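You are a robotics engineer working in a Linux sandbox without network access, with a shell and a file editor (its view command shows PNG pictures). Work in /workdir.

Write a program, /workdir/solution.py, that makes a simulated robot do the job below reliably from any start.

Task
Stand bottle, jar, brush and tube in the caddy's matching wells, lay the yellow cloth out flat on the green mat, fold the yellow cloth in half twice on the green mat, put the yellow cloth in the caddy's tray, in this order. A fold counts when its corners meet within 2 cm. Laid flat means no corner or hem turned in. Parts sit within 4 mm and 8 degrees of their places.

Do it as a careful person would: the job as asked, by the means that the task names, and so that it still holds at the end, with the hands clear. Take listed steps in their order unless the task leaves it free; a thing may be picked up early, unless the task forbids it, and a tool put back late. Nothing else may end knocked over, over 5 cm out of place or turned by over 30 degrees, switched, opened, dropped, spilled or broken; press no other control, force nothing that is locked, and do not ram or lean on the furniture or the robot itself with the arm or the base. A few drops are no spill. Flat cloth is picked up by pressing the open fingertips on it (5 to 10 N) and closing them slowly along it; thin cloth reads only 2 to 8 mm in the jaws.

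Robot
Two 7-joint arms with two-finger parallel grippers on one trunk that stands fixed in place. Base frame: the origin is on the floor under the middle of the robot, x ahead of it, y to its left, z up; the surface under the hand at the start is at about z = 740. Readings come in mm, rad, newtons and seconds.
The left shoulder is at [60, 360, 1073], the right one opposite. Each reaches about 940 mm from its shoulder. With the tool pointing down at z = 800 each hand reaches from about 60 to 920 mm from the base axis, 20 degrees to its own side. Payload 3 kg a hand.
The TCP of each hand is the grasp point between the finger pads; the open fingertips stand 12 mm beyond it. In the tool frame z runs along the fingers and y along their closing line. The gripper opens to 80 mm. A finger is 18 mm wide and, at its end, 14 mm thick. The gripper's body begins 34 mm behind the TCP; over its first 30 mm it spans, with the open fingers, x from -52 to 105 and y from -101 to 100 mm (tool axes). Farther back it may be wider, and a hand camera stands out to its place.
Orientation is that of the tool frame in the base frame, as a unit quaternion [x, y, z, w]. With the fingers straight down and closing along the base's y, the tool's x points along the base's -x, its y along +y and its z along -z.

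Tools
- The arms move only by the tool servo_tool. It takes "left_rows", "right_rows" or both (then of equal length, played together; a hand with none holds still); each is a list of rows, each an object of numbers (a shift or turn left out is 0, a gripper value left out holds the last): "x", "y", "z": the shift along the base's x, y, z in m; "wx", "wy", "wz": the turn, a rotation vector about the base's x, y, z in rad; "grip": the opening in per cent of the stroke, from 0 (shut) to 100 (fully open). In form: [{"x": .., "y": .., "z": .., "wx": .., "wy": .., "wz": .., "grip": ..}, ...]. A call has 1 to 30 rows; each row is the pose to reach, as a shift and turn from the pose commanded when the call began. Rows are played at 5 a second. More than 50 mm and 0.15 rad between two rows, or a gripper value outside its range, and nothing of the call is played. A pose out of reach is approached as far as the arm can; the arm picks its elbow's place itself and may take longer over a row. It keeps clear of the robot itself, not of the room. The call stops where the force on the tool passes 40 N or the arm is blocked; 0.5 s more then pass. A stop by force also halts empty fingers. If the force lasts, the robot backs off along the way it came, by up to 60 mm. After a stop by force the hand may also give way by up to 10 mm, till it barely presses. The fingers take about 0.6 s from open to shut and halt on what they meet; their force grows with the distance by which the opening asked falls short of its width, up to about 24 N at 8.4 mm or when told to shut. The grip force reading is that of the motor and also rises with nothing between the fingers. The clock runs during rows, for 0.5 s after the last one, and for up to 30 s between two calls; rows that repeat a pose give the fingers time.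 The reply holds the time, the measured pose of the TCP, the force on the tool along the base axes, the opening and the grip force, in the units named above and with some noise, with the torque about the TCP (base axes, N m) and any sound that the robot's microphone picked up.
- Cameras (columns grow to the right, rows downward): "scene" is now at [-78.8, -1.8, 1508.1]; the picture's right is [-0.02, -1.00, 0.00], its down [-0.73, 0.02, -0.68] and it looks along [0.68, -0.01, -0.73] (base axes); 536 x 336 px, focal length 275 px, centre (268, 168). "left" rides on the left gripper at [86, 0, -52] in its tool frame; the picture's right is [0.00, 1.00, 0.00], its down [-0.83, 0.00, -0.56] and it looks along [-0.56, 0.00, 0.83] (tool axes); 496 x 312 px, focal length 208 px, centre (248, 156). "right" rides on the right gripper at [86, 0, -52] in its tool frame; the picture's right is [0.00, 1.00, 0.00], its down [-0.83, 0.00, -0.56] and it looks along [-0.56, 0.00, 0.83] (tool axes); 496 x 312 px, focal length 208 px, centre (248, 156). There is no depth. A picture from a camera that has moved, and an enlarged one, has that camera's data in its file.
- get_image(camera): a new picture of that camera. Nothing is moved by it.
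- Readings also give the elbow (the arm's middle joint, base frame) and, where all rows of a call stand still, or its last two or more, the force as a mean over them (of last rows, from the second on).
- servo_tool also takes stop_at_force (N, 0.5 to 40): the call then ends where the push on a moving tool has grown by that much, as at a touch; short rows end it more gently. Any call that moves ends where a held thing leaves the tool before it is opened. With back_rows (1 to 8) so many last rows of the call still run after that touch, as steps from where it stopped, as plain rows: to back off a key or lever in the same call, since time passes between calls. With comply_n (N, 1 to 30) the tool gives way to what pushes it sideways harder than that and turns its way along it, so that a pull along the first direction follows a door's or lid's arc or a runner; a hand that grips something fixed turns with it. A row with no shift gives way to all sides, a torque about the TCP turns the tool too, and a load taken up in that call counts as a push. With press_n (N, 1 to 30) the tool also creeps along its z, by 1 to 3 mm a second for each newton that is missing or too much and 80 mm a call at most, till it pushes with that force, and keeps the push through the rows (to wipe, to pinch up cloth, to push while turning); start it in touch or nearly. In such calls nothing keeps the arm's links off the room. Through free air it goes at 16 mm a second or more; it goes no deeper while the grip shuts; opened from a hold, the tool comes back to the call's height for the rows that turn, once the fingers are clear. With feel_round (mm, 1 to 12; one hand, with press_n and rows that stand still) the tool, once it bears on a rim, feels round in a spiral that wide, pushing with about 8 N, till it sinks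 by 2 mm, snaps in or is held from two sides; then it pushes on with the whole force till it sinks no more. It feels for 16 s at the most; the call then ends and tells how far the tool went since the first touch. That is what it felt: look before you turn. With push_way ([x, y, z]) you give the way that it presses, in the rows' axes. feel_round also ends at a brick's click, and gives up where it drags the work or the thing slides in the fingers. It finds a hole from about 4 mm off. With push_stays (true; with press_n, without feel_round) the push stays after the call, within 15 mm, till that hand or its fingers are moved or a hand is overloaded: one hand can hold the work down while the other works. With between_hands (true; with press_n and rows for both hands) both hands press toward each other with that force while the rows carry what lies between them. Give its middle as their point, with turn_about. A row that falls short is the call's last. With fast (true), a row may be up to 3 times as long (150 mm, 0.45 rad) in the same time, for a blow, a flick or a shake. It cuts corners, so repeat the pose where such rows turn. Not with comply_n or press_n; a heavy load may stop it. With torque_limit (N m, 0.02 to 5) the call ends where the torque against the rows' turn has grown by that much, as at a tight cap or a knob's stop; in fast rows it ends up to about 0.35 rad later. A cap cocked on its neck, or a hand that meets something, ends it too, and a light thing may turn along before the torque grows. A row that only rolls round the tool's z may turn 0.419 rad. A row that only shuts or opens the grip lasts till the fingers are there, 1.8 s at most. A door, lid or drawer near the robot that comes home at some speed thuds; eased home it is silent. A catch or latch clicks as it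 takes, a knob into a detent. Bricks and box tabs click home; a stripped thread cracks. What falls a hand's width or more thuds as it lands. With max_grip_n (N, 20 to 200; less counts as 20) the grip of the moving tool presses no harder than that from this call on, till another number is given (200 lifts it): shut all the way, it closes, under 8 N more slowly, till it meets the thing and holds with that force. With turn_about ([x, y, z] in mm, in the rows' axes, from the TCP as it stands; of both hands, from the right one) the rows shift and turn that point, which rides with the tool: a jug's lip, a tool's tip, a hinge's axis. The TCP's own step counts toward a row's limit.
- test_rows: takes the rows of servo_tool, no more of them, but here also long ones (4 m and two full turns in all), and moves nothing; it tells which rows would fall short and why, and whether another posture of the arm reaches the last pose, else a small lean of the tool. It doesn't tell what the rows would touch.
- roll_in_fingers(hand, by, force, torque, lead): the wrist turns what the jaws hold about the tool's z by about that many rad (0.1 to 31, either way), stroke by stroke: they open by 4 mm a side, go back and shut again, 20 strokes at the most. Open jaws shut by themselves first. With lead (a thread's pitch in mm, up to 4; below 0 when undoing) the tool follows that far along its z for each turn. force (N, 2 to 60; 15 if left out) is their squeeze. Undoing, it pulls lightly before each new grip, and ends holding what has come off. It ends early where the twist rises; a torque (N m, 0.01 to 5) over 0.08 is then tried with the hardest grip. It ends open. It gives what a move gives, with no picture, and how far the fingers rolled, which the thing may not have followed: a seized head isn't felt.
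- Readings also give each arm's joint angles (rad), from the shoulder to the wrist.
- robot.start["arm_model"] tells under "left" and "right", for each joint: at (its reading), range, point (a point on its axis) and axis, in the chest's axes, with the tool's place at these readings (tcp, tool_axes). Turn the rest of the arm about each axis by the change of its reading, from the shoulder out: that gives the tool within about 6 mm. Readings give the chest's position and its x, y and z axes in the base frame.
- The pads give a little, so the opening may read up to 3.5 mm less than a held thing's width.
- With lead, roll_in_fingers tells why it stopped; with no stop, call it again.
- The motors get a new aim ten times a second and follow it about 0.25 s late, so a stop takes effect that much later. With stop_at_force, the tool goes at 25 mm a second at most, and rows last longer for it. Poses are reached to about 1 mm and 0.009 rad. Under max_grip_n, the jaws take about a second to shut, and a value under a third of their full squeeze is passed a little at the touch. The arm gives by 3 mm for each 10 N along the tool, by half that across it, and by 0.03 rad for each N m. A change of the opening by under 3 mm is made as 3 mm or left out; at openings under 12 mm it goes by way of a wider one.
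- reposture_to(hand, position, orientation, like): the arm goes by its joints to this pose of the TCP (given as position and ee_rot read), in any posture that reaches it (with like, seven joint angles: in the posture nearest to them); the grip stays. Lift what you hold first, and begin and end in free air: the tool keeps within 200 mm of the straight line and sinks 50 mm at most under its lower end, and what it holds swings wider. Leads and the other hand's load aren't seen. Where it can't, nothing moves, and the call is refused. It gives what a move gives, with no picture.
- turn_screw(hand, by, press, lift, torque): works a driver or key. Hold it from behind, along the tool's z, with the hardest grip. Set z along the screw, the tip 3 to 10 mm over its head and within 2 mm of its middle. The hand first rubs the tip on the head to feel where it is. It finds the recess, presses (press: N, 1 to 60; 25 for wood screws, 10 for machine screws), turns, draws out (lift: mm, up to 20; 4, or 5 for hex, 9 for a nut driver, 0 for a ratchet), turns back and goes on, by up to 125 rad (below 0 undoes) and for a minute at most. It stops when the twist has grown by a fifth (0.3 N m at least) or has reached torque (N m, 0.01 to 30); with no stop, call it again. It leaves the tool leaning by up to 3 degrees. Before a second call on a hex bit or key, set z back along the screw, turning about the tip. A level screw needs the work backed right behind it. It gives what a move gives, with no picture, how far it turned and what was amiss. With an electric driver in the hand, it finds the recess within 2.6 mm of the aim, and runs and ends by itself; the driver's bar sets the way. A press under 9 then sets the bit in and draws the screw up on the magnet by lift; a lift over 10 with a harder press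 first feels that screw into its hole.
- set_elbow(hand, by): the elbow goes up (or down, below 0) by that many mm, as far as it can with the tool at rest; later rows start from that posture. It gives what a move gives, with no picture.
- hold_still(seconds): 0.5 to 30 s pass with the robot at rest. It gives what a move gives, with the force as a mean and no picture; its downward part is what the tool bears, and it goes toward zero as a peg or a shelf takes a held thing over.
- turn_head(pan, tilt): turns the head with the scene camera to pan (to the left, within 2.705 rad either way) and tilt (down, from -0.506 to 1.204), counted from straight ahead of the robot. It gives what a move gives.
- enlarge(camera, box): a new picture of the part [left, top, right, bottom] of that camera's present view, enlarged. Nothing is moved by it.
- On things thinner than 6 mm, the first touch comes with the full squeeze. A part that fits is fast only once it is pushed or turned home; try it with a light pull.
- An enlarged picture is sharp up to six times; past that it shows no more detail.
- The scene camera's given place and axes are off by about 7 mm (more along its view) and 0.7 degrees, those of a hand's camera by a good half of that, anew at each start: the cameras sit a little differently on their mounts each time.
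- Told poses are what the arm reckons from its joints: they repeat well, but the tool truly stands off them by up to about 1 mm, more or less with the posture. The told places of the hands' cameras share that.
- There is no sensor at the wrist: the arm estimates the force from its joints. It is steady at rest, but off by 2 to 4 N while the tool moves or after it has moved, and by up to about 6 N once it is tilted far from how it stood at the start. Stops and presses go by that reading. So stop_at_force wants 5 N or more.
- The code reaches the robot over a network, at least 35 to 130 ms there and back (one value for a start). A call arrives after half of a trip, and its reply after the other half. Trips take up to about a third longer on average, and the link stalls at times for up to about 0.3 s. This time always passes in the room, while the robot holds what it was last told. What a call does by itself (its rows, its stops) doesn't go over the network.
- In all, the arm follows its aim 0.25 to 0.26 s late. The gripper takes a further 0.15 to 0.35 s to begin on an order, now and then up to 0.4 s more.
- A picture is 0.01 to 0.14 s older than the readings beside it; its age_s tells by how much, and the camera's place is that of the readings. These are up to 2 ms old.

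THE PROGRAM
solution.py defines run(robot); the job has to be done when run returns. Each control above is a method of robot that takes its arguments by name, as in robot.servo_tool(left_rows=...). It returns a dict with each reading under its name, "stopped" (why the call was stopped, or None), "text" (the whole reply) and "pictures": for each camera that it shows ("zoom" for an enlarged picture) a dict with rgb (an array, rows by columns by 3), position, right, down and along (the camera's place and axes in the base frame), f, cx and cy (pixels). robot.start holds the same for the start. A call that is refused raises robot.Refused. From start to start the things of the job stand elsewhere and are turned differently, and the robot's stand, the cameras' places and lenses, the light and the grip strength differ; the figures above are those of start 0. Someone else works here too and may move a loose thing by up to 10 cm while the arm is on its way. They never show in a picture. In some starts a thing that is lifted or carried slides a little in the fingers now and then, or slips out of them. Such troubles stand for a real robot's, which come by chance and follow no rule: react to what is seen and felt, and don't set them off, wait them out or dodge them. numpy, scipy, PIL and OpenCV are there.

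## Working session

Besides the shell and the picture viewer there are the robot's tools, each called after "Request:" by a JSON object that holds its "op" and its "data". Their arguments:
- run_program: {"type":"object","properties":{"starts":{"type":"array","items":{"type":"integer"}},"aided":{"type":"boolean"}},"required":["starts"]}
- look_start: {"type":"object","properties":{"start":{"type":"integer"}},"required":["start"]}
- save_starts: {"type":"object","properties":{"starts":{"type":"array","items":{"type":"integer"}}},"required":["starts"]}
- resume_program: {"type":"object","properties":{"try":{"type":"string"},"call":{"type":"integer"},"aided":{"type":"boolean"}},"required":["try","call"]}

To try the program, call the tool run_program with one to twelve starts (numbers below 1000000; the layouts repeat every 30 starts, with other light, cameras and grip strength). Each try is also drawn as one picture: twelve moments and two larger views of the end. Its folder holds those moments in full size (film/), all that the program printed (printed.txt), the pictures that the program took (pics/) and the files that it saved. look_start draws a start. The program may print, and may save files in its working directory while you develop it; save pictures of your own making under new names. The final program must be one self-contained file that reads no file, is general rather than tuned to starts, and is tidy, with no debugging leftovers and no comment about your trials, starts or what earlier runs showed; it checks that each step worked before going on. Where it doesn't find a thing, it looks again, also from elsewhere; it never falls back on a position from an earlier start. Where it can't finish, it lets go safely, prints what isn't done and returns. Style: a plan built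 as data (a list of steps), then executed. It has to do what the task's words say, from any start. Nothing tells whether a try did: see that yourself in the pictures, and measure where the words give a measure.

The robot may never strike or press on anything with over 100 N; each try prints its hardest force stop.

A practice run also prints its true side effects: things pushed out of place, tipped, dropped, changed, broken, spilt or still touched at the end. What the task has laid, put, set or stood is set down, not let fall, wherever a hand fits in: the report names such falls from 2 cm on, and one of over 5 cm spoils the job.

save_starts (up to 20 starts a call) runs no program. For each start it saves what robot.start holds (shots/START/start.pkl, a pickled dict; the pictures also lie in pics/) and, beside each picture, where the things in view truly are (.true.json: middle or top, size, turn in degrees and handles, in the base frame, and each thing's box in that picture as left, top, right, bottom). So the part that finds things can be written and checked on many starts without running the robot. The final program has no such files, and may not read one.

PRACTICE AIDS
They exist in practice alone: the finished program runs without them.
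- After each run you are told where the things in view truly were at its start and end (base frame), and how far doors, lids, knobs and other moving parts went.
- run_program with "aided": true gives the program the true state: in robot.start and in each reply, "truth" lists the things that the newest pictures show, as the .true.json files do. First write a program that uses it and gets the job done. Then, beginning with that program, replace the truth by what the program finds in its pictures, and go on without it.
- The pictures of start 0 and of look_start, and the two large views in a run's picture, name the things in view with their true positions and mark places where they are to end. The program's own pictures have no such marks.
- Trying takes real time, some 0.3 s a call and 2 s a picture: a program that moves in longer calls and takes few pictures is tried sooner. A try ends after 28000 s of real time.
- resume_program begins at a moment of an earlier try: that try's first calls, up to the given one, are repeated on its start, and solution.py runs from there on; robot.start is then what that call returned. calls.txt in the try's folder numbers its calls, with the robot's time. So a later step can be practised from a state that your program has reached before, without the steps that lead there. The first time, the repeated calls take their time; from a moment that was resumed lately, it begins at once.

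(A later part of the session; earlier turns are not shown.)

```bash
cd /workdir && cat src/20_see.py
```

```text
# ---------------------------------------------------------------- the things and how they look

# A tone is the middle and the spread of the three figures of View.tones.
GREEN = (-0.95, -0.55, -0.18), (0.8, 0.17, 0.15)
SLATE = (-0.45, -0.06, 0.08), (0.25, 0.04, 0.04)
BLUE = (-1.0, -0.4, 0.48), (0.6, 0.15, 0.13)
MILKY = (-0.4, -0.02, 0.03), (0.4, 0.05, 0.04)
RED = (-1.45, 0.9, 0.02), (0.6, 0.28, 0.15)
BRISTLE = (-1.7, 0.15, -0.1), (0.6, 0.12, 0.12)
AMBER = (-1.4, 0.25, -0.22), (0.45, 0.11, 0.13)
CHARCOAL = (-1.15, -0.03, 0.07), (0.4, 0.05, 0.06)
PALE_BLUE = (-0.75, -0.29, 0.16), (0.45, 0.08, 0.07)
WHITE = (0.1, -0.01, 0.03), (0.3, 0.05, 0.05)

FLOOR, RIM = 4.0, 22.0
TRAY_HALF = 108.5
CADDY_MIDDLE, CADDY_HALF = (0.0, 35.0), (110.0, 145.0)
ROUND = np.linspace(0, 2 * np.pi, 48, endpoint=False)


@dataclass(frozen=True)
class Item:
    """A round thing that stands upright. Heights count from its foot; its well is given in the tray's frame."""
    name: str
    parts: tuple        # (lower height, upper height, radius, tone), from the foot up
    grip_height: float
    grip_width: tuple
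    well: tuple
    well_radius: float

    @property
    def height(self):
        return self.parts[-1][1]

    @property
    def radius(self):
        return max(part[2] for part in self.parts)


BOTTLE = Item("bottle", ((0, 61, 18.0, MILKY), (72, 88, 10.3, BLUE)), 59, (30, 39), (-83.0, 145.0), 21.6)
JAR = Item("jar", ((0, 32, 21.5, AMBER), (32, 43, 22.0, CHARCOAL)), 40, (38, 47), (-19.2, 145.0), 25.7)
BRUSH = Item("brush", ((0, 36, 13.8, RED), (58, 77, 12.0, BRISTLE)), 47, (14, 31), (41.6, 145.0), 17.7)
TUBE = Item("tube", ((0, 56, 10.7, PALE_BLUE), (56, 69, 11.0, WHITE)), 57, (16, 25), (90.6, 145.0), 14.3)
ITEMS = (BOTTLE, JAR, BRUSH, TUBE)


def circle(centre, radius):
    return np.asarray(centre, float) + radius * np.stack([np.cos(ROUND), np.sin(ROUND), 0 * ROUND], -1)[:, :len(centre)]


def best_cell(score):
    """The column and row of the highest score, and that score."""
    row, column = np.unravel_index(np.argmax(score), score.shape)
    return (column, row), float(score[row, column])


def find_mat(view):
    """The frame of the mat, with u along its length to the robot's right, and its half length and width."""
    grid = Grid(Frame(np.array([700.0, 0.0]), 0.0), 800, 2.0)
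    green = ndimage.binary_opening(view.sample(view.likeness(GREEN), grid.points(0)) > 0.1, np.ones((3, 3)))
    patch = largest_patch(ndimage.binary_closing(green, np.ones((5, 5))))
    if patch.sum() * grid.cell ** 2 < 1e5:
        raise Setback("the green mat is not in sight")
    middle, size, degrees = cv2.minAreaRect(np.argwhere(patch)[:, ::-1].astype(np.float32))
    angle = np.radians(degrees) + (np.pi / 2 if size[1] > size[0] else 0)
    return Frame(grid.place(middle), angle % np.pi - np.pi), np.sort(size)[::-1] * grid.cell / 2


def spot_caddy(view, near):
    """Roughly where the caddy's grey floor shows."""
    grid = Grid(Frame(near, 0.0), 750, 5.0)
    cell, _ = best_cell(cv2.blur(view.sample(view.likeness(SLATE), grid.points(FLOOR)), (35, 35)))
    return grid.place(cell)


def rim_lines(view, grid):
    """Thin light lines at the height of the caddy's rims."""
    points = grid.points(RIM)
    light = view.sample(np.ascontiguousarray(view.tones[..., 0]), points)
    lines = cv2.GaussianBlur(light, (0, 0), 0.6 / grid.cell) - cv2.GaussianBlur(light, (0, 0), 2.5 / grid.cell)
    return np.tanh(lines / 0.12) * ndimage.binary_erosion(view.shows(points), iterations=int(3 / grid.cell))


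def caddy_rims():
    side = np.linspace(-TRAY_HALF, TRAY_HALF, 48)
    edges = [np.c_[side, np.full(48, sign * TRAY_HALF)] for sign in (-1, 1)]
    return np.vstack(edges + [edge[:, ::-1] for edge in edges] + [circle(i.well, i.well_radius) for i in ITEMS])


def turned(points, angle):
    return points @ np.array([[np.cos(angle), np.sin(angle)], [-np.sin(angle), np.cos(angle)]])


def line_strength(lines, grid, points):
    cells = (points - grid.steps[0]) / grid.cell
    return ndimage.map_coordinates(lines, [cells[:, 1], cells[:, 0]], order=1).mean()


def climb(score, start, steps):
    simplex = np.vstack([start, start + np.diag(steps)])
    result = optimize.minimize(lambda x: -score(x), start, method="Nelder-Mead",
                               options={"initial_simplex": simplex, "xatol": 0.002, "fatol": 1e-4})
    return result.x, -result.fun


def find_caddy(view, near):
    """The frame of the caddy's tray, with v towards the wells."""
    grid, rims = Grid(Frame(near, 0.0), 400, 1.0), caddy_rims()
    lines = rim_lines(view, grid)
    broad = cv2.resize(cv2.GaussianBlur(np.maximum(lines, 0), (0, 0), 1.5), (267, 267), interpolation=cv2.INTER_AREA)
    broad -= cv2.GaussianBlur(broad, (0, 0), 3)
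    guesses = []
    for angle in np.radians(np.arange(0, 360, 1.5)):
        kernel = np.zeros((141, 141), np.float32)
        cells = np.round(turned(rims, angle) / 3 + 70).astype(int)
        np.add.at(kernel, (cells[:, 1], cells[:, 0]), 1.0)
        cell, score = best_cell(cv2.filter2D(broad, -1, kernel, borderType=cv2.BORDER_CONSTANT))
        guesses.append((score, 3.0 * cell[0] - 399, 3.0 * cell[1] - 399, angle))
    fits = [climb(lambda x: line_strength(lines, grid, turned(rims, x[2]) + x[:2]), np.array(guess[1:]), [1.5, 1.5, 0.01])
            for guess in sorted(guesses)[-6:]]
    (u, v, angle), strength = max(fits, key=lambda fit: fit[1])
    log("caddy", u, v, angle, strength)  #D
    if strength < 0.17:
        raise Setback("the caddy is not in sight")
    return Frame(grid.frame.at(u, v), wrapped(angle))


def find_well(view, item, caddy, standing):
    """The middle of the item's well, from the rims around it that the standing items leave in sight."""
    for other, foot in standing.items():
        view.hide(np.vstack([circle(foot + h * UP, radius + 1) for *ends, radius, _ in other.parts for h in ends]))
    grid = Grid(Frame(caddy.at(*item.well), caddy.angle), 130, 0.5)
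    lines = rim_lines(view, grid)
    rims = caddy_rims() - item.well
    rims = rims[np.linalg.norm(rims, axis=1) < 105]
    shown = view.shows(grid.frame.at(*rims.T[:, None], RIM)).mean()
    start = max((np.array([u, v, 0.0]) for u in range(-8, 9) for v in range(-8, 9)),
                key=lambda x: line_strength(lines, grid, rims + x[:2]))
    fit, strength = climb(lambda x: line_strength(lines, grid, turned(rims, x[2]) + x[:2]), start, [0.5, 0.5, 0.01])
    log("well", item.name, fit, strength, shown)  #D
    if strength < 0.25 * shown:
        raise Setback(f"the well of the {item.name} is not where it was")
    return grid.frame.at(*fit[:2], FLOOR)


def spot_item(view, item, near, half, foot=FLOOR):
    """Where the item's tones show best, each at its height, and how well they fit there."""
    grid = Grid(Frame(near, 0.0), half, 2.0)
    fit = 1.0
    for low, high, radius, tone in item.parts:
        likeness = view.likeness(tone) * (1 - view.hidden)
        if high == item.height:
            disc = cv2.getStructuringElement(cv2.MORPH_ELLIPSE, (2 * int(radius / 2.4) + 1,) * 2).astype(np.float32)
            fit = fit * cv2.filter2D(view.sample(likeness, grid.points(foot + high)), -1, disc / disc.sum())
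        else:
            points = grid.points(foot)
            facing = (view.position - points) * [1, 1, 0]
            facing /= np.linalg.norm(facing, axis=-1, keepdims=True) + 1e-6
            sides = [facing * np.cos(a) + np.cross(UP, facing) * np.sin(a) for a in (-0.7, 0, 0.7)]
            fit = fit * np.mean([view.sample(likeness, points + radius * side + height * UP)
                                 for side in sides for height in np.linspace(low + 5, high - 5, 5)], 0)
    cell, score = best_cell(fit)
    return grid.place(cell, foot), np.sqrt(max(score, 0))


def item_outline(item, foot, eye):
    """Points on the edges that the item shows to the eye, and the way across each edge."""
    facing = heading(eye - foot)
    points, normals = [], []
    for low, high, radius, tone in item.parts:
        graze = np.arccos(min(radius / max(apart(eye, foot), 1.0), 1.0))
        spots = [(facing + side * graze, h) for side in (-1, 1) for h in np.linspace(low + 2, high - 2, (high - low) // 3)]
        if low == 0:
            spots += [(facing + a, 0) for a in np.linspace(-graze, graze, 14)]
        if high == item.height and tone is not BRISTLE:
            spots += [(a, high) for a in ROUND[::2]]
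        normals += [towards(a) for a, _ in spots]
        points += [radius * towards(a) + h * UP for a, h in spots]
    return foot + np.array(points), np.array(normals)


def fit_item(view, item, foot):
    """The item's foot, to a fraction of a millimetre, from a guess that is right to a few."""
    points, normals = item_outline(item, foot, view.position)
    span = max(0.8, 1.1 * np.linalg.norm(view.position - foot) / view.focal)
    grid = Grid(Frame(np.zeros(2), 0.0), 6, 0.4)
    shifts = grid.points(-TABLE).reshape(-1, 1, 3)
    inner, outer = (view.sample(view.tones, points + shifts + side * span * normals) for side in (-1, 1))
    contrast = np.sqrt(np.linalg.norm((inner - outer) * [1, 2, 2], axis=-1)) * view.shows(points + shifts)
    cell, _ = best_cell(ndimage.gaussian_filter(contrast.mean(1).reshape(len(grid.steps), -1), 1.0))
    return foot + grid.place(cell, -TABLE)
```

```bash
cd /workdir && cat src/30_items.py
```

```text
# ---------------------------------------------------------------- the workplace

def hand_points(p, opening):
    """Points on the gripper's body, camera and fingers in a pose."""
    bar = [(x, y) for x in (-32, 0, 32) for y in np.linspace(-101, 101, 15)]
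    stalk = [(x, y) for x in np.linspace(-52, 105, 13) for y in (-22, 0, 22)]
    body = [(x, y, z) for x, y in bar + stalk for z in (-34, -49, -64, -85)]
    fingers = [(x, side * (opening / 2 + y), z) for x in (-9, 9) for side in (-1, 1)
               for y, z in ((0, FINGERTIP), (14, FINGERTIP), (17, -10), (24, -30))]
    return p[:3] + rotation(p).apply(body), p[:3] + rotation(p).apply(fingers)


def clearance(points, standing):
    """How far the points keep from the items, given as {item: foot}."""
    gaps = [np.maximum(np.linalg.norm(points[:, :2] - foot[:2], axis=1) - radius - 0.5,
                       points[:, 2] - foot[2] - min(high + 8, item.height)).min()
            for item, foot in standing.items() for _, high, radius, _ in item.parts]
    return min(gaps, default=np.inf)


def arm_balls(hand, p):
    """Balls, as middles and radii, that fill the gripper, the wrist and the forearm's end in a pose."""
    wrist = p[:3] - np.outer([110, 160, 210, 260], rotation(p).apply(UP))
    forearm = wrist[2] - np.outer([88, 170], towards(bearing(hand, p))) + np.outer([0, 40], UP)
    gripper = np.vstack(hand_points(p, STROKE))
    return np.vstack([wrist, forearm, gripper]), np.r_[[58] * 4, [85] * 2, [4] * len(gripper)]


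def gap_between(poses):
    (lefts, left_radii), (rights, right_radii) = (arm_balls(hand, poses[hand]) for hand in HANDS)
    return (np.linalg.norm(lefts[:, None] - rights, axis=2) - left_radii[:, None] - right_radii).min()


class Bench:
    """The robot at its table, with what it has last seen there."""

    def __init__(self, robot):
        self.arms = Arms(robot)
        self.cameras = Cameras(self.arms)
        self.mat = self.mat_half = self.caddy = None
        self.standing = {}

    def park(self, *hands):
        """Raises the open hands, away from each other if they are close, and takes them aside."""
        paths = {}
        for hand in hands:
            if apart(self.arms.position(hand), PARKING[hand]) > 20:
                away = unit(level(self.arms.position(hand) - self.arms.position(OTHER[hand]), 0))
                raised = shifted(self.arms.pose(hand), np.clip(260 - self.arms.span(), 0, 70) * away)
                raised[2] = max(raised[2], TABLE + 150)
                paths[hand] = [reaching(hand, raised), pose(PARKING[hand], 0.0)]
        if paths:
            self.arms.move(paths, opening={hand: STROKE for hand in paths})

    def travel(self, targets, openings=None):
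        """Takes empty hands to their poses, over all that stands on the table."""
        paths = {}
        for hand, target in targets.items():
            start, end = self.arms.pose(hand), target.copy()
            if apart(start, end) > 60 or abs(start[5] - end[5]) > 0.5:
                start[2], end[2] = max(start[2], TABLE + 120), max(end[2], TABLE + 120)
            else:
                start[2] = max(start[2], min(end[2], TABLE + 60))
            paths[hand] = [start, end, target]
        self.arms.move(paths, opening=openings or {hand: STROKE for hand in targets}, dwell=1)

    def room(self, p, opening):
        """How far a hand in this pose keeps from the caddy and the items."""
        points = np.vstack(hand_points(p, opening))
        outside = (np.abs(self.caddy.local(points) - CADDY_MIDDLE) - CADDY_HALF).max(1)
        return min(clearance(points, self.standing), np.maximum(outside, points[:, 2] - TABLE - RIM).min())

    def nearest_yaw(self, hand, point, yaw, period=2 * np.pi):
        choices = yaw_choices(hand, point, yaw, period)
        if not choices:
            raise Setback(f"the {hand} wrist cannot turn that far")
        return min(choices, key=lambda y: abs(y - self.arms.yaw[hand]))

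    def look_round(self):
        """Finds the mat and the caddy, first from the head and then from the hands."""
        self.park(*HANDS)
        for pan in (None, -0.4, 0.4, 0.0):
            if pan is not None:
                self.arms.robot.turn_head(pan=pan, tilt=0.8)
            scene = self.cameras.look("scene")
            try:
                self.mat, self.mat_half = find_mat(scene)
                break
            except Setback:
                continue
        else:
            raise Setback("the green mat is not in sight")
        self._calibrate(RIGHT, self.mat.at(-50, -150, 360), self.mat.angle + np.pi / 2)
        self.survey_mat()
        self.park(RIGHT)
        near = spot_caddy(scene, self.mat.origin)
        self._calibrate(LEFT, level(near, TABLE + 270) - 50 * self.mat.u, self.mat.angle)
        self.caddy = find_caddy(self.cameras.look(LEFT), near)

    def _calibrate(self, hand, point, yaw):
        for turn in (0.0, 0.6, -0.6, 1.2):
            self.travel({hand: pose(point, yaw + turn)})
            try:
                return self.cameras.calibrate(hand)
            except Setback:
                continue
        raise Setback(f"the {hand} camera does not show the finger pads clearly")

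    def survey_mat(self):
        self.travel({RIGHT: pose(self.mat.at(-50, -150, 360), self.mat.angle + np.pi / 2)})
        self.mat, self.mat_half = find_mat(self.cameras.look(RIGHT))
        log("mat", self.mat.origin, np.degrees(self.mat.angle), self.mat_half)  #D

    def survey_caddy(self):
        """Finds the caddy and all items anew; looks from further sides while one of them is missing."""
        found = {}
        for turn in (0.0, -np.pi / 2, np.pi / 2, -np.pi):
            yaw = self.nearest_yaw(LEFT, self.caddy.origin, self.caddy.angle + turn)
            self.travel({LEFT: pose(self.caddy.at(0, 35, 260) - 70 * towards(yaw), yaw)})
            view = self.cameras.look(LEFT)
            try:
                self.caddy = find_caddy(view, self.caddy.origin)
            except Setback:
                continue
            for item in ITEMS:
                foot, score = spot_item(view, item, self.caddy.origin, 300)
                log(" spot", item.name, self.caddy.local(foot), score)  #D
                if score > max(0.33, found.get(item, (None, 0))[1]):
                    found[item] = foot, score
            if len(found) == len(ITEMS):
                break
        self.standing = {item: foot for item, (foot, _) in found.items()}


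# ---------------------------------------------------------------- standing the items in their wells

class Stowing:
    """Moves the items from where they stand into their wells, with the left hand."""

    def __init__(self, bench):
        self.bench, self.arms, self.cameras = bench, bench.arms, bench.cameras

    def well_of(self, item):
        return self.bench.caddy.at(*item.well, FLOOR)

    def stand(self, item):
        self.bench.survey_caddy()
        if item not in self.bench.standing:
            raise Setback(f"the {item.name} is not seen standing anywhere")
        others = {other: foot for other, foot in self.bench.standing.items() if other is not item}
        foot = self.bench.standing[item]
        if apart(foot, self.well_of(item)) > 9:
            attitude = self._attitude(item, foot, others)
            foot = self._inspect(item, foot, attitude)
            self._pick(item, foot, attitude)
            self._carry(item, foot, attitude, others)
            self._seat(item, attitude, others)

    def check(self, item):
        self.bench.survey_caddy()
        if item not in self.bench.standing or apart(self.bench.standing[item], self.well_of(item)) > 9:
            raise Setback(f"the {item.name} does not stand in its well")

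    @staticmethod
    def _opening(item):
        return 2 * item.radius + 20

    @staticmethod
    def _grip(item, foot, attitude):
        return np.r_[foot + item.grip_height * UP, attitude]

    def _attitude(self, item, foot, others):
        """The turn and lean of the hand that keep it clear of the other items, at both ends of the way."""
        well = self.well_of(item)
        ranked = []
        for yaw in yaw_choices(LEFT, well, self.bench.caddy.angle, np.pi / 12):
            for lean in (0.0, 0.26, -0.26, 0.45, -0.45):
                attitude = pose(well, yaw, lean, yaw)[3:]
                gaps = []
                for place in (foot, well):
                    body, fingers = hand_points(self._grip(item, place, attitude), self._opening(item))
                    gaps += [clearance(np.vstack([body, fingers]), others), body[:, 2].min() - TABLE - RIM,
                             clearance(body, {item: place}) + 8]
                if within_reach(LEFT, self._grip(item, foot, attitude)):
                    ranked.append((min(*gaps, 10) - 4 * abs(lean) - 0.7 * abs(yaw - self.bench.caddy.angle), attitude))
        if not ranked or max(rank for rank, _ in ranked) < -1:
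            raise Setback(f"there is no room to grip the {item.name}")
        log("attitude", item.name, *max(ranked, key=lambda entry: entry[0]))  #D
        return max(ranked, key=lambda entry: entry[0])[1]

    def _inspect(self, item, near, attitude):
        """Hovers over the item and measures its place; follows it if it has been moved."""
        for _ in range(3):
            self.bench.travel({LEFT: np.r_[level(near, TABLE + 122), attitude]})
            view = self.cameras.look(LEFT)
            foot, score = spot_item(view, item, near, 130)
            log(" hover", item.name, foot - near, score)  #D
            if score < 0.3 or apart(foot, near) > 15:
                raise Setback(f"the {item.name} is no longer where it stood")
            foot = fit_item(view, item, foot)
            log(" fit", foot, true(item.name))  #D
            return foot

    def _pick(self, item, foot, attitude):
        grip = self._grip(item, foot, attitude)
        self.arms.move({LEFT: [np.r_[level(foot, TABLE + 122), attitude], grip]}, step=25,
                       opening={LEFT: self._opening(item)})
        self.arms.jaws({LEFT: [0, 0]})
        log(" grip", self.arms.width(LEFT), self.arms.squeeze(LEFT))  #D
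        if not item.grip_width[0] < self.arms.width(LEFT) < item.grip_width[1]:
            raise Setback(f"the jaws did not close on the {item.name}")

    def _carry(self, item, foot, attitude, others):
        """Carries the item just over the rims, round the others where they are in the way."""
        start, end = (level(place, TABLE + RIM + 7) for place in (foot, self.well_of(item)))
        body, fingers = hand_points(self._grip(item, start, attitude), 2 * item.radius)
        load = np.vstack([body[::4], fingers, circle(start, item.radius)]) - start

        def is_free(way):
            places = [a + t * (b - a) for a, b in zip(way, way[1:]) for t in np.linspace(0, 1, 16)]
            return clearance(np.vstack([load + place for place in places]), others) > 7

        detours = [level(self.bench.caddy.at(u, v), start[2]) for u in range(-90, 91, 15) for v in range(-60, 106, 15)]
        ways = [[start, end]] + [[start, via, end] for via in sorted(detours, key=lambda p: apart(start, p) + apart(p, end))]
        way = next(filter(is_free, ways), [start + 75 * UP, end + 75 * UP, end])
        log(" way", np.array(way))  #D
        self.arms.move({LEFT: [self._grip(item, place, attitude) for place in way]}, step=25, gently=True)

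    def _seat(self, item, attitude, others):
        view = self.cameras.look(LEFT)
        log(" carried", self.arms.position(LEFT), true(item.name))  #D
        well = find_well(view, item, self.bench.caddy, {**others, item: self.arms.position(LEFT) - item.grip_height * UP})
        self.arms.move({LEFT: self._grip(item, level(well, TABLE + RIM + 5), attitude)}, step=15)
        stop = self.arms.move({LEFT: self._grip(item, well - 4 * UP, attitude)}, step=5, stop_at_force=6, may_stop=True)
        log(" down", self.arms.position(LEFT)[2] - TABLE - FLOOR - item.grip_height, self.arms.force(LEFT), stop)  #D
        self.arms.jaws({LEFT: self.arms.width(LEFT) + 16})
        self.arms.move({LEFT: np.r_[level(well, TABLE + 122), attitude]}, step=25)
```

```bash
cd /workdir && cat src/40_shape.py
```

```text
# ---------------------------------------------------------------- the cloth's outline

SIDE = 290.0
HEM_INSET = 4.0
SIDEWAYS = {LEFT: -1.0, RIGHT: 1.0}


def across(direction):
    return np.cross(UP, direction)


@dataclass
class Pinch:
    """Where the jaws close on the cloth, the way out of it from there, and how the hand stands for that."""
    point: np.ndarray
    outward: np.ndarray
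    opening: float
    yaw: float
    lean: float = 0.0
    inset: tuple = (0.0, 0.0)

    def pose(self, height, point=None):
        return pose(level(self.point if point is None else point, TABLE + height), self.yaw, self.lean, self.yaw)


@dataclass(frozen=True)
class Grasp:
    """How both hands take the corners of an edge. The slant turns their pleats from along the edge out of it."""
    slant: float
    inset: tuple        # from the side and from the edge
    opening: float
    lean: float         # apart, for hands that are close together

    def pinch(self, hand, edge, corner, deeper=0.0):
        """The edge is a frame with u from the left corner to the right one. The hand's camera stands outside."""
        sideways = SIDEWAYS[hand] * edge.u
        inset = np.add(self.inset, [deeper * np.tan(self.slant), deeper])
        outward = np.sin(self.slant) * sideways - np.cos(self.slant) * edge.v
        yaw = heading(np.sin(self.slant) * edge.v - np.cos(self.slant) * sideways)
        return Pinch(corner - inset[0] * sideways + inset[1] * edge.v, outward, self.opening + deeper, yaw, self.lean, tuple(inset))


class Silhouette:
    """The yellow cloth as one picture shows it, redrawn on the table."""

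    def __init__(self, view, near, half=520, cell=1.0, height=2.0):
        self.grid, self.height = Grid(Frame(near, 0.0), half, cell), height
        points = self.grid.points(height)
        red, blue = view.tones[..., 1], view.tones[..., 2]
        yellow = view.sample(np.where(red < 0.55, red - blue, 0) * (1 - view.hidden), points) > 0.6
        self.mask = ndimage.binary_fill_holes(largest_patch(ndimage.binary_opening(yellow, np.ones((3, 3)))))
        self.area = self.mask.sum() * cell ** 2
        if self.area < 400:
            raise Setback("the cloth is not in sight")
        contours, _ = cv2.findContours(self.mask.astype(np.uint8), cv2.RETR_EXTERNAL, cv2.CHAIN_APPROX_NONE)
        cells = max(contours, key=len)[:, 0]
        self.outline = self.grid.place(cells, height)
        self.is_border = ndimage.binary_erosion(view.shows(points), iterations=4)[cells[:, 1], cells[:, 0]]
        self.inside = points[self.mask]
        self.middle = self.inside.mean(0)

    def covers(self, points):
        cells = (self.grid.frame.local(points) - self.grid.steps[0]) / self.grid.cell
        return ndimage.map_coordinates(self.mask, [cells[..., 1], cells[..., 0]], order=0)

    def tip(self, direction):
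        """The point of the outline that lies farthest that way."""
        index = np.argmax(self.outline @ direction)
        if not self.is_border[index]:
            raise Setback("the end of the cloth is out of sight")
        return self.outline[index]

    def corner(self, outward, sideways):
        """Where the two edges that face these ways meet, from their last centimetres."""
        tip = self.tip(outward + sideways)
        along, aside = (self.outline - tip) @ outward, (self.outline - tip) @ sideways
        front = along[(aside < -6) & (aside > -36) & (along > -25) & self.is_border]
        side = aside[(along < -6) & (along > -36) & (aside > -25) & self.is_border]
        if min(len(front), len(side)) < 5:
            raise Setback("a corner of the cloth is out of shape")
        return tip + np.percentile(front, 60) * outward + np.percentile(side, 60) * sideways

    def hem_pinches(self, opening=42.0, offset=66.0):
        """Pinches on the outline at some way from its tips; first those by sharp tips near the right arm."""
        disc = np.vstack([circle(np.zeros(3), radius) for radius in (8, 16, 24, 32)])
        sharpness = ndimage.gaussian_filter1d(1 - self.covers(self.outline[:, None] + disc).mean(1), 2, mode="wrap")
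        peaks = sharpness == ndimage.maximum_filter1d(sharpness, int(60 / self.grid.cell), mode="wrap")
        ranked = []
        for index in np.flatnonzero(peaks):
            for way in (1, -1):
                onward = np.roll(self.outline, -index, 0)[::way]
                stretch = onward[:1 + np.argmax(np.linalg.norm(onward - self.outline[index], axis=1) > offset)]
                ring = circle(stretch[-1], 22)
                if len(stretch) > 20 and 0.2 < self.covers(ring).mean() < 0.8:
                    outward = unit(stretch[-1] - ring[self.covers(ring)].mean(0))
                    bend = np.abs((stretch - stretch[0]) @ across(unit(stretch[-1] - stretch[0]))).max()
                    pinch = Pinch(stretch[-1] - HEM_INSET * outward, outward, opening, heading(outward) % np.pi - np.pi / 2)
                    ranked.append((sharpness[index] - bend / 150 - apart(pinch.point, SHOULDER[RIGHT]) / 1500, pinch))
        return [pinch for _, pinch in sorted(ranked, key=lambda entry: -entry[0])]

    def corner_pinch(self, tip, opening, overlap):
        """A pinch astride the tip, as near to it as each finger finds so much cloth to stand on."""
        outward = unit(tip - self.inside[np.linalg.norm(self.inside - tip, axis=1) < 55].mean(0))
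        sideways = np.arange(-45.0, 46.0)
        for depth in np.arange(20, opening / 2 + overlap + 16):
            chord = sideways[self.covers(tip - depth * outward + sideways[:, None] * across(outward))]
            if len(chord) >= opening + 2 * overlap:
                break
        middle = np.clip(chord.mean(), -8, 8) if len(chord) else 0.0
        return Pinch(tip - depth * outward + middle * across(outward), outward, opening, heading(-outward))

    def quadrilateral(self):
        """The corners, counterclockwise, in which four straight lines along the outline meet."""
        outline = self.outline[:, :2]
        corners = cv2.boxPoints(cv2.minAreaRect(outline.astype(np.float32))).astype(float)
        corners = corners[np.argsort([heading(corner - self.middle[:2]) for corner in corners])]
        for reach in (30, 10):
            lines = []
            for a, b in zip(corners, np.roll(corners, -1, 0)):
                along, off = turned(outline - a, -heading(b - a)).T
                near = outline[(np.abs(along / apart(a, b) - 0.5) < 0.36) & (np.abs(off) < reach)]
                if len(near) < 20:
                    raise Setback("the cloth has no four straight edges")
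                dx, dy, x, y = cv2.fitLine(near.astype(np.float32), cv2.DIST_HUBER, 0, 0.01, 0.01).ravel()
                lines.append(np.cross([x, y, 1], [x + dx, y + dy, 1]))
            meetings = np.cross(np.roll(lines, 1, 0), lines)
            corners = meetings[:, :2] / meetings[:, 2:]
        return np.c_[corners, np.full(4, TABLE + self.height)]

    def strays(self, corners):
        """How far the outline strays from the quadrilateral."""
        polygon = corners[:, :2].astype(np.float32)
        return max(abs(cv2.pointPolygonTest(polygon, (float(x), float(y)), True)) for x, y, _ in self.outline[::3])

    def gaps(self, corners):
        """How far the outline stays from each corner."""
        return np.linalg.norm(self.outline - corners[:, None], axis=2).min(1)
```

```bash
cd /workdir && sed -n 1,330p src/50_cloth.py
```

```text
# ---------------------------------------------------------------- holding the cloth

AHEAD, LEFTWARD = towards(0.0), towards(np.pi / 2)
PRESS = 10.0
SINGLE_PLEAT = 2.8
ASTRIDE = Grasp(np.pi / 4, (21.5, 21.5), 40.0, 0.12)
CURTAIN = replace(ASTRIDE, slant=0.58)
ALONGSIDE = Grasp(0.0, (15.0, 34.0), 40.0, 0.26)
THICK = Grasp(0.0, (15.0, 36.0), 44.0, 0.26)
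SPREAD_SHIFT = 1.0
SPREAD_PRESS = 6.0


def edge_between(corners):
    return Frame(corners[LEFT], heading(corners[RIGHT] - corners[LEFT]))


def abreast(frame, span, profile):
    """Ways for both hands, on either side of the frame's origin, through (v, height) pairs."""
    return {hand: [frame.at(SIDEWAYS[hand] * span / 2, v, height) for v, height in profile] for hand in HANDS}


class Holding:
    """Pinches the cloth up from the table, carries it and lets it go."""

    def __init__(self, bench):
        self.bench, self.arms, self.cameras = bench, bench.arms, bench.cameras
        self.held = {}

    def look(self, hand, near, half, cell=1.0):
        view = self.cameras.look(hand)
        true_cloth(self.bench.mat, sys._getframe(1).f_code.co_name.strip("<>"))  #D
        return Silhouette(view, near, half, cell)

    def fitted(self, hand, pinch, beside=None):
        """The pinch, turned and leant as little as it takes to reach it and to keep clear of all; or None."""
        changes = [(askew, lean) for askew in (0.0, 0.25, -0.25, 0.5, -0.5)
                   for lean in (pinch.lean, 0.0, 0.12, -0.12, 0.24, -0.24, 0.33, -0.36, -0.5)]
        for askew, lean in sorted(changes, key=lambda change: 1.5 * abs(change[0]) + abs(change[1] - pinch.lean)):
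            for yaw in yaw_choices(hand, pinch.point, pinch.yaw + askew):
                choice = replace(pinch, yaw=yaw, lean=lean)
                if within_reach(hand, choice.pose(10)) and self.bench.room(choice.pose(14), pinch.opening) > 8 and (
                        beside is None or min(gap_between({hand: choice.pose(h), OTHER[hand]: beside}) for h in (14, 70)) > 20):
                    return choice
        return None

    def pinch(self, pinches):
        """Presses the open fingertips on the cloth and closes them along it. Gives the hands that caught nothing."""
        openings = {hand: p.opening for hand, p in pinches.items()}
        self.arms.move({hand: p.pose(42) for hand, p in pinches.items()}, step=20, opening=openings)
        self.arms.move({hand: p.pose(22) for hand, p in pinches.items()}, step=5, stop_at_force=15, may_stop=True)
        self.arms.jaws({hand: [opening] * 6 for hand, opening in openings.items()}, press_n=PRESS)
        zs = [self.arms.height(hand) for hand in pinches]  #D
        self.arms.jaws({hand: [0, 0] for hand in pinches}, press_n=PRESS, max_grip_n=20)
        self.arms.shift(pinches, 10 * UP, step=5, may_stop=True)
        self.arms.jaws({hand: [0, 0] for hand in pinches}, max_grip_n=200)
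        for z, (hand, p) in zip(zs, pinches.items()): log(" pinch", hand, self.arms.readings["time"], self.bench.mat.local(p.point), p.opening, "lean", p.lean, "z", z, "w", self.arms.width(hand), self.arms.squeeze(hand), "OK" if self.arms.holds(hand) else "MISS")  #D
        self.held.update({hand: p for hand, p in pinches.items() if self.arms.holds(hand)})
        return [hand for hand in pinches if hand not in self.held]

    def take_tip(self, hand, near, direction):
        """Pinches astride the tip that points that way, further in after each miss."""
        pinch = Pinch(near, direction, STROKE, heading(-direction))
        for attempt in range(3):
            for height, half in ((150, 200), (70, 90))[min(attempt, 1):]:
                self.bench.travel({hand: reaching(hand, pinch.pose(height))})
                cloth = self.look(hand, pinch.point, half)
                pinch = cloth.corner_pinch(cloth.tip(direction), 40 + 6 * attempt, 10 + 3 * attempt)
                log(" tip", self.bench.mat.local(pinch.point), round(np.degrees(heading(pinch.outward))), round(apart(pinch.point, self.arms.position(OTHER[hand]))))  #D
                pinch = self.fitted(hand, pinch, beside=self.arms.pose(OTHER[hand]))
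                if pinch is None:
                    raise Setback("a tip of the cloth lies out of reach")
            if not self.pinch({hand: pinch}):
                return
        raise Setback("a tip of the cloth could not be pinched up")

    def corner_pinches(self, corners, edge, grasp, deeper=0.0):
        pinches = {hand: self.fitted(hand, grasp.pinch(hand, edge, corner, deeper)) for hand, corner in corners.items()}
        if None in pinches.values():
            raise Setback("a corner of the cloth lies out of reach")
        return pinches

    def take_edge(self, corners, grasp):
        """Pinches up both corners of an edge, further in after each miss."""
        edge = edge_between(corners)
        for deeper in (0, 3, 6, 9):
            hovering = self.corner_pinches(corners, edge, grasp, deeper)
            self.bench.travel({hand: p.pose(62) for hand, p in hovering.items()}, dict.fromkeys(corners, 60))
            seen = {hand: self.look(hand, corner, 70, 0.5).corner(-edge.v, SIDEWAYS[hand] * edge.u)
                    for hand, corner in corners.items()}
            if any(apart(seen[hand], corners[hand]) > 30 for hand in seen):
                raise Setback("the cloth is no longer where it lay")
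            corners = {hand: seen[hand] for hand in self.pinch(self.corner_pinches(seen, edge, grasp, deeper))}
            if not corners:
                return
        raise Setback("a corner of the cloth could not be pinched up")

    def holding_pose(self, hand, point):
        return reaching(hand, self.held[hand].pose(point[2] - TABLE, point))

    def carry(self, ways, step=40.0):
        """Leads the holding hands through points."""
        self.arms.move({hand: [self.holding_pose(hand, point) for point in way] for hand, way in ways.items()},
                       step=step, gently=True)
        self.check_hold()

    def check_hold(self):
        if not all(self.arms.holds(hand) for hand in self.held):
            raise Setback("the cloth slipped out of the fingers")

    def swing_round(self, frame, span, grasp, v, height):
        """Lifts the edge that both hands hold and swings it round, along an arc, till it lies along the frame's u."""
        ends = {hand: self.arms.position(hand) for hand in HANDS}
        edge = edge_between(ends)
        start = level((ends[LEFT] + ends[RIGHT]) / 2 + 50 * edge.v, TABLE + height)
        turn = wrapped(frame.angle - edge.angle)
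        paths = {hand: [] for hand in HANDS}
        for t in np.linspace(0, 1, 7):
            edge = Frame(start + t * (frame.at(0, v, height) - start), frame.angle - (1 - t) * turn)
            for hand, (point,) in abreast(edge, span, [(0, height)]).items():
                held, aim = self.held[hand], grasp.pinch(hand, edge, point)
                held.yaw, held.lean, held.outward = held.yaw + wrapped(aim.yaw - held.yaw), aim.lean, aim.outward
                paths[hand].append(self.holding_pose(hand, point))
        self.arms.move(paths, step=35, gently=True)
        self.check_hold()

    def stretch(self, most):
        """Draws the right hand away from the left till the cloth is taut, and gives their distance."""
        away = unit(level(self.arms.position(RIGHT) - self.arms.position(LEFT), 0))
        self.arms.shift([RIGHT], (most - self.arms.span()) * away, step=5, stop_at_force=6, may_stop=True)
        log(" stretch", self.arms.readings["time"], self.arms.span())  #D
        self.check_hold()
        return self.arms.span()

    def flick(self, ways):
        """Goes through the points row by row, quickly and without turning the hands, so that the cloth swings."""
        samples = {}
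        for hand, way in ways.items():
            farthest = max(way, key=lambda point: apart(point, SHOULDER[hand]))
            samples[hand] = [np.r_[point, self.holding_pose(hand, farthest)[3:]] for point in way]
        self.arms.move({hand: poses[0] for hand, poses in samples.items()}, step=25, gently=True)
        self.arms.rest(2.0)
        self.arms.follow(samples, fast=True)
        self.check_hold()

    def unpinch(self, shift=1.0, press=6.0):
        """Sets the fingertips down and spreads the pleats out flat again, outwards, as the jaws open."""
        self.arms.jaws({hand: [0] * 6 for hand in self.held}, press_n=press)
        self.cameras.look("scene"); true_cloth(self.bench.mat, "landed")  #D
        rows = {hand: [dict(zip("xyz", map(float, shift * (width - 4) / 2000 * p.outward)), grip=float(100 * width / STROKE))
                       for width in np.linspace(13, p.opening + 4, 8)] for hand, p in self.held.items()}
        self.arms.play(rows, press_n=press)
        self.arms.shift(self.held, 45 * UP, step=15)
        self.held = {}

    def release(self, hand):
        self.arms.jaws({hand: 60})
        self.held.pop(hand, None)

    def let_go(self):
        """Puts down on the mat what the hands still hold, and takes them aside."""
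        self.held = {hand: pinch for hand, pinch in self.held.items() if self.arms.holds(hand)}
        self.bench.park(*(hand for hand in HANDS if hand not in self.held))
        if self.held:
            with suppress(Setback):
                if max(map(self.arms.height, self.held)) > 120:
                    self._bring_over_mat()
            with suppress(Setback):
                self.arms.shift(self.held, (min(map(self.arms.height, self.held)) - 30) * -UP, step=5, stop_at_force=10)
            self.arms.jaws(dict.fromkeys(self.held, 60))
            self.held = {}
            self.bench.park(*HANDS)

    def _bring_over_mat(self):
        lane = Frame(self.bench.mat.at(-150, 0), self.bench.mat.angle)
        if len(self.held) == 1:
            (hand,) = self.held
            self.carry({hand: [level(self.arms.position(hand), TABLE + 380), lane.at(0, 40, 380), lane.at(0, -60, 100)]})
        else:
            span = min(self.arms.span(), 230)
            self.swing_round(lane, span, CURTAIN if span > 195 else ALONGSIDE, 80, 300)
            self.carry(abreast(lane, span, [(-100, 60)]))


# ---------------------------------------------------------------- spreading, folding and putting away the cloth

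FLICK = [(-70, 300), (5, 300), (80, 300), (60, 290), (20, 170), (-30, 125), (-70, 90), (-105, 55)]
OVER_THE_EDGE = [(-225, 230), (-100, 205), (-30, 180), (45, 135), (10, 115), (-85, 55)]


class Folding(Holding):
    """All edges are laid towards the mat's near side, with the left hand at the caddy's end."""

    def __init__(self, bench):
        super().__init__(bench)
        self.cloth = None

    def lane(self, u):
        return Frame(self.bench.mat.at(u, 0), self.bench.mat.angle)

    def survey(self):
        mat = self.bench.mat
        self.bench.park(LEFT) if self.arms.span() > 320 else self.bench.park(*HANDS)
        self.bench.travel({RIGHT: pose(mat.at(-130, -150, 330), mat.angle + np.pi / 2)})
        cloth = Silhouette(self.cameras.look(RIGHT), mat.origin, 600)
        margins = cloth.outline + 30 * (cloth.outline - cloth.middle) / np.linalg.norm(cloth.outline - cloth.middle, axis=1)[:, None]
        self.cloth = Silhouette(self.cameras.look(RIGHT, margins), cloth.middle, 300)
        true_cloth(mat, "survey")  #D
        return self.cloth

    def corners(self):
        """The corners, from the near one at the caddy's end on, counterclockwise."""
        corners = self.cloth.quadrilateral()
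        return np.roll(corners, -np.argmin(corners @ (self.bench.mat.u + self.bench.mat.v)), 0)

    def edge(self, number):
        corners = self.corners()
        return {LEFT: corners[number], RIGHT: corners[number + 1]}

    def take_hem(self):
        """Pinches up the hem at some way from a corner, if it can where the cloth lies single."""
        pinches = [p for p in (self.fitted(RIGHT, p) for p in self.cloth.hem_pinches()) if p][:5]
        for number, pinch in enumerate(pinches):
            for deeper in (0, 18):
                pinch = replace(pinch, point=pinch.point - deeper * pinch.outward)
                self.bench.travel({RIGHT: reaching(RIGHT, pinch.pose(80))}, {RIGHT: pinch.opening})
                if not self.pinch({RIGHT: pinch}):
                    if self.arms.width(RIGHT) < SINGLE_PLEAT or number >= min(3, len(pinches) - 1):
                        return
                    self.release(RIGHT)
                    break
        raise Setback("the cloth could not be pinched up")

    def trail_lowest_corner(self):
        """Lets the cloth hang from the right hand and draws its lowest corner out on the mat."""
        start, top = self.arms.position(RIGHT), self.bench.mat.at(-270, 70, 420)
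        self.held[RIGHT].lean = 0.0
        self.carry({RIGHT: [level(start, TABLE + 300), level(start, TABLE + 420)]})
        self.held[RIGHT].yaw = np.pi / 2
        self.carry({RIGHT: [top]})
        self.arms.rest(1.0)
        self.cameras.look("scene"); true_cloth(self.bench.mat, "hang")  #D
        self.carry({RIGHT: [top - way * LEFTWARD - drop * UP for way, drop in ((0, 60), (50, 110), (170, 205), (335, 290))]})
        return top - 100 * LEFTWARD

    def trail_next_corner(self):
        """Draws the cloth away from the robot between both hands, so that a corner next to the left one trails."""
        lane = Frame(self.bench.mat.at(-276, -136) + 170 * LEFTWARD, heading(-LEFTWARD))
        self.held[LEFT].yaw, self.held[LEFT].lean = -np.pi / 2, 0.0
        self.carry({hand: [self.arms.position(hand) + rise * UP, lane.at(u, 40, 300)]
                    for hand, rise, u in ((LEFT, 150, 0), (RIGHT, 60, 250))})
        span = self.stretch(420) - 10
        self.cameras.look("scene"); true_cloth(self.bench.mat, "curtain")  #D
        self.carry({hand: [lane.at(u, v, height) for v, height in ((0, 260), (30, 200), (160, 140))]
                    for hand, u in ((LEFT, 0), (RIGHT, span))})
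        self.held[LEFT].lean = 0.45
        self.carry({LEFT: [lane.at(0, 262, 48)], RIGHT: [lane.at(span, 262, 25)]})
        self.release(RIGHT)
        return lane.at(170, 90)

    def lay_flat(self):
        lane = self.lane(-145)
        self.swing_round(lane, 205, CURTAIN, -50, 300)
        span = self.stretch(300) - 6
        if not 195 < span < 275:
            raise Setback("the hands do not hold two neighbouring corners")
        self.flick(abreast(lane, span, FLICK))
        self.carry(abreast(lane, span, [(-122, 20)]), step=20)
        self.unpinch()

    def spread(self):
        self.take_hem()
        self.take_tip(LEFT, self.trail_lowest_corner(), LEFTWARD)
        self.take_tip(RIGHT, self.trail_next_corner(), -AHEAD)
        self.lay_flat()

    def double(self, lane, span):
        """Lays the lower half of the hanging cloth away from the near side, and the upper half back on it."""
        self.carry(abreast(lane, span, [(-225, 300)]), step=25)
        self.arms.rest(1.0)
        self.carry(abreast(lane, span, OVER_THE_EDGE), step=25)
        corners = {hand: lane.at(SIDEWAYS[hand] * (span / 2 + 20), -145) for hand in HANDS}
        for beyond, height in ((LAND_IN, 48), (0, 24)):
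            corners = {hand: self.look(hand, corner, 70, 0.5).corner(-lane.v, SIDEWAYS[hand] * lane.u)
                       for hand, corner in corners.items()}
            log(" lower", *[self.bench.mat.local(c) for c in corners.values()])  #D
            targets = {hand: corners[hand] - p.inset[0] * SIDEWAYS[hand] * lane.u + (p.inset[1] - beyond) * lane.v
                       for hand, p in self.held.items()}
            excess = apart(*targets.values()) - span
            self.carry({hand: [level(point - SIDEWAYS[hand] * excess / 2 * lane.u, TABLE + height)]
                        for hand, point in targets.items()}, step=12)
        self.unpinch(SPREAD_SHIFT, SPREAD_PRESS)
        for hand in HANDS: self.cameras.look(hand); true_cloth(self.bench.mat, "released")  #D

    def fold_once(self):
        lane = self.lane(-140)
        self.take_edge(self.edge(0), ASTRIDE)
        self.swing_round(lane, 220, ASTRIDE, -150, 300)
        self.double(lane, self.stretch(290) - 6)

    def fold_again(self):
        lane = self.lane(-180)
        self.take_edge(self.edge(-1), ALONGSIDE)
        span = self.arms.span()
        self.swing_round(lane, span, ALONGSIDE, -150, 300)
        self.double(lane, span)

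    def put_away(self):
        tray = self.bench.caddy
        self.take_edge(self.edge(0), THICK)
        span = self.arms.span()
        self.swing_round(tray, span, THICK, 70, 175)
        self.arms.rest(1.0)
        self.carry(abreast(tray, span, [(80, 135), (0, 60), (-46, 42), (-38, 30)]), step=15)
        self.unpinch(SPREAD_SHIFT, SPREAD_PRESS)
        for hand in HANDS: self.cameras.look(hand); true_cloth(self.bench.mat, "released")  #D


LAND_IN = 8.0
```

```bash
cd /workdir && sed -n 331,700p src/50_cloth.py; cat dev/x_cloth.py
```

```text
import traceback
def shape(f):
    m=f.bench.mat; f.survey()
    t=true('yellow cloth'); tc=np.array(t['own_corners']) if t else None
    try: c=f.corners()
    except Setback: log(' shape none',round(f.cloth.area/100)); return None,tc
    off=np.linalg.norm(c[:,None,:2]-tc[None,:,:2],axis=2).min(1)
    log(' shape',m.local(c).round(),'sides',np.linalg.norm(c-np.roll(c,-1,0),axis=1).round(),'stray',round(f.cloth.strays(c)),'gaps',f.cloth.gaps(c).round(),'trueoff',off.round(),'area',round(f.cloth.area/100))
    return c,tc
def meet(tc):
    d=np.linalg.norm(tc[:,None]-tc[None],axis=2); return np.sort([d[i,j] for i in range(4) for j in range(i)]).round()
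def run(robot):
    sid=start_id(robot); robot=Spy(robot); b=Bench(robot); b.look_round(); T=lambda:b.arms.readings['time']
    globals().update(VARIANT(sid)); log('VARIANT',VARIANT(sid))
    if ITEMS_TOO:
        s=Stowing(b)
        for it in ITEMS:
            try: s.stand(it)
            except Setback as e: log('ITEMFAIL',it.name,e); b.arms.jaws({LEFT:80}); b.park(LEFT)
    try: b.survey_caddy()
    except Setback: pass
    f=Folding(b); m=b.mat; c,tc=shape(f); lays=0
    while T()<LIMIT:
        try:
            if c is None or f.cloth.area<70000: f.spread()
            else:
                g=f.cloth.gaps(c)
                if max(g)<10 and f.cloth.area>79000 and lays>=RELAYS:
                    log('FLAT',T()); f.fold_once(); c,tc=shape(f); log('FOLD1',T(),meet(tc))
                    f.fold_again(); c,tc=shape(f); log('FOLD2',T(),meet(tc))
                    f.put_away(); b.park(*HANDS); b.cameras.look('scene'); tc=true_cloth(b.caddy,'tray'); log('FOLD3',T(),meet(tc),b.caddy.local(np.array(true('yellow cloth')['centre'])))
                    b.travel({LEFT: pose(b.caddy.at(0, -35, 260), b.caddy.angle+np.pi/2)}); b.cameras.look(LEFT); true_cloth(b.caddy,'intray'); b.park(LEFT)
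                    return
                f.take_edge(f.edge(0 if max(g[:2])<10 and max(g)>=10 else -1),ASTRIDE); f.lay_flat()
            lays+=1; c,tc=shape(f); log('DONE lay',T())
        except Setback as e:
            log('SETBACK',T(),str(e)[:70],[fr.name for fr in traceback.extract_tb(sys.exc_info()[2])][1:4]); b.cameras.look('scene'); true_cloth(m,'setback')
            f.let_go(); c,tc=shape(f)
ITEMS_TOO=False; LIMIT=330; RELAYS=2
def VARIANT(s):
    k=[0,1,3,8,9,10,11,12,14,17].index(s) if s in [0,1,3,8,9,10,11,12,14,17] else s
    v={'SPREAD_SHIFT':[1.0,0.0][k%2],'SPREAD_PRESS':[6.0,6.0,3.0][k%3]}
    if k>=6: v['FLICK']=[(-110,300),(-10,300),(90,300),(70,285),(30,150),(-20,115),(-70,85),(-105,55)]
    return v
```

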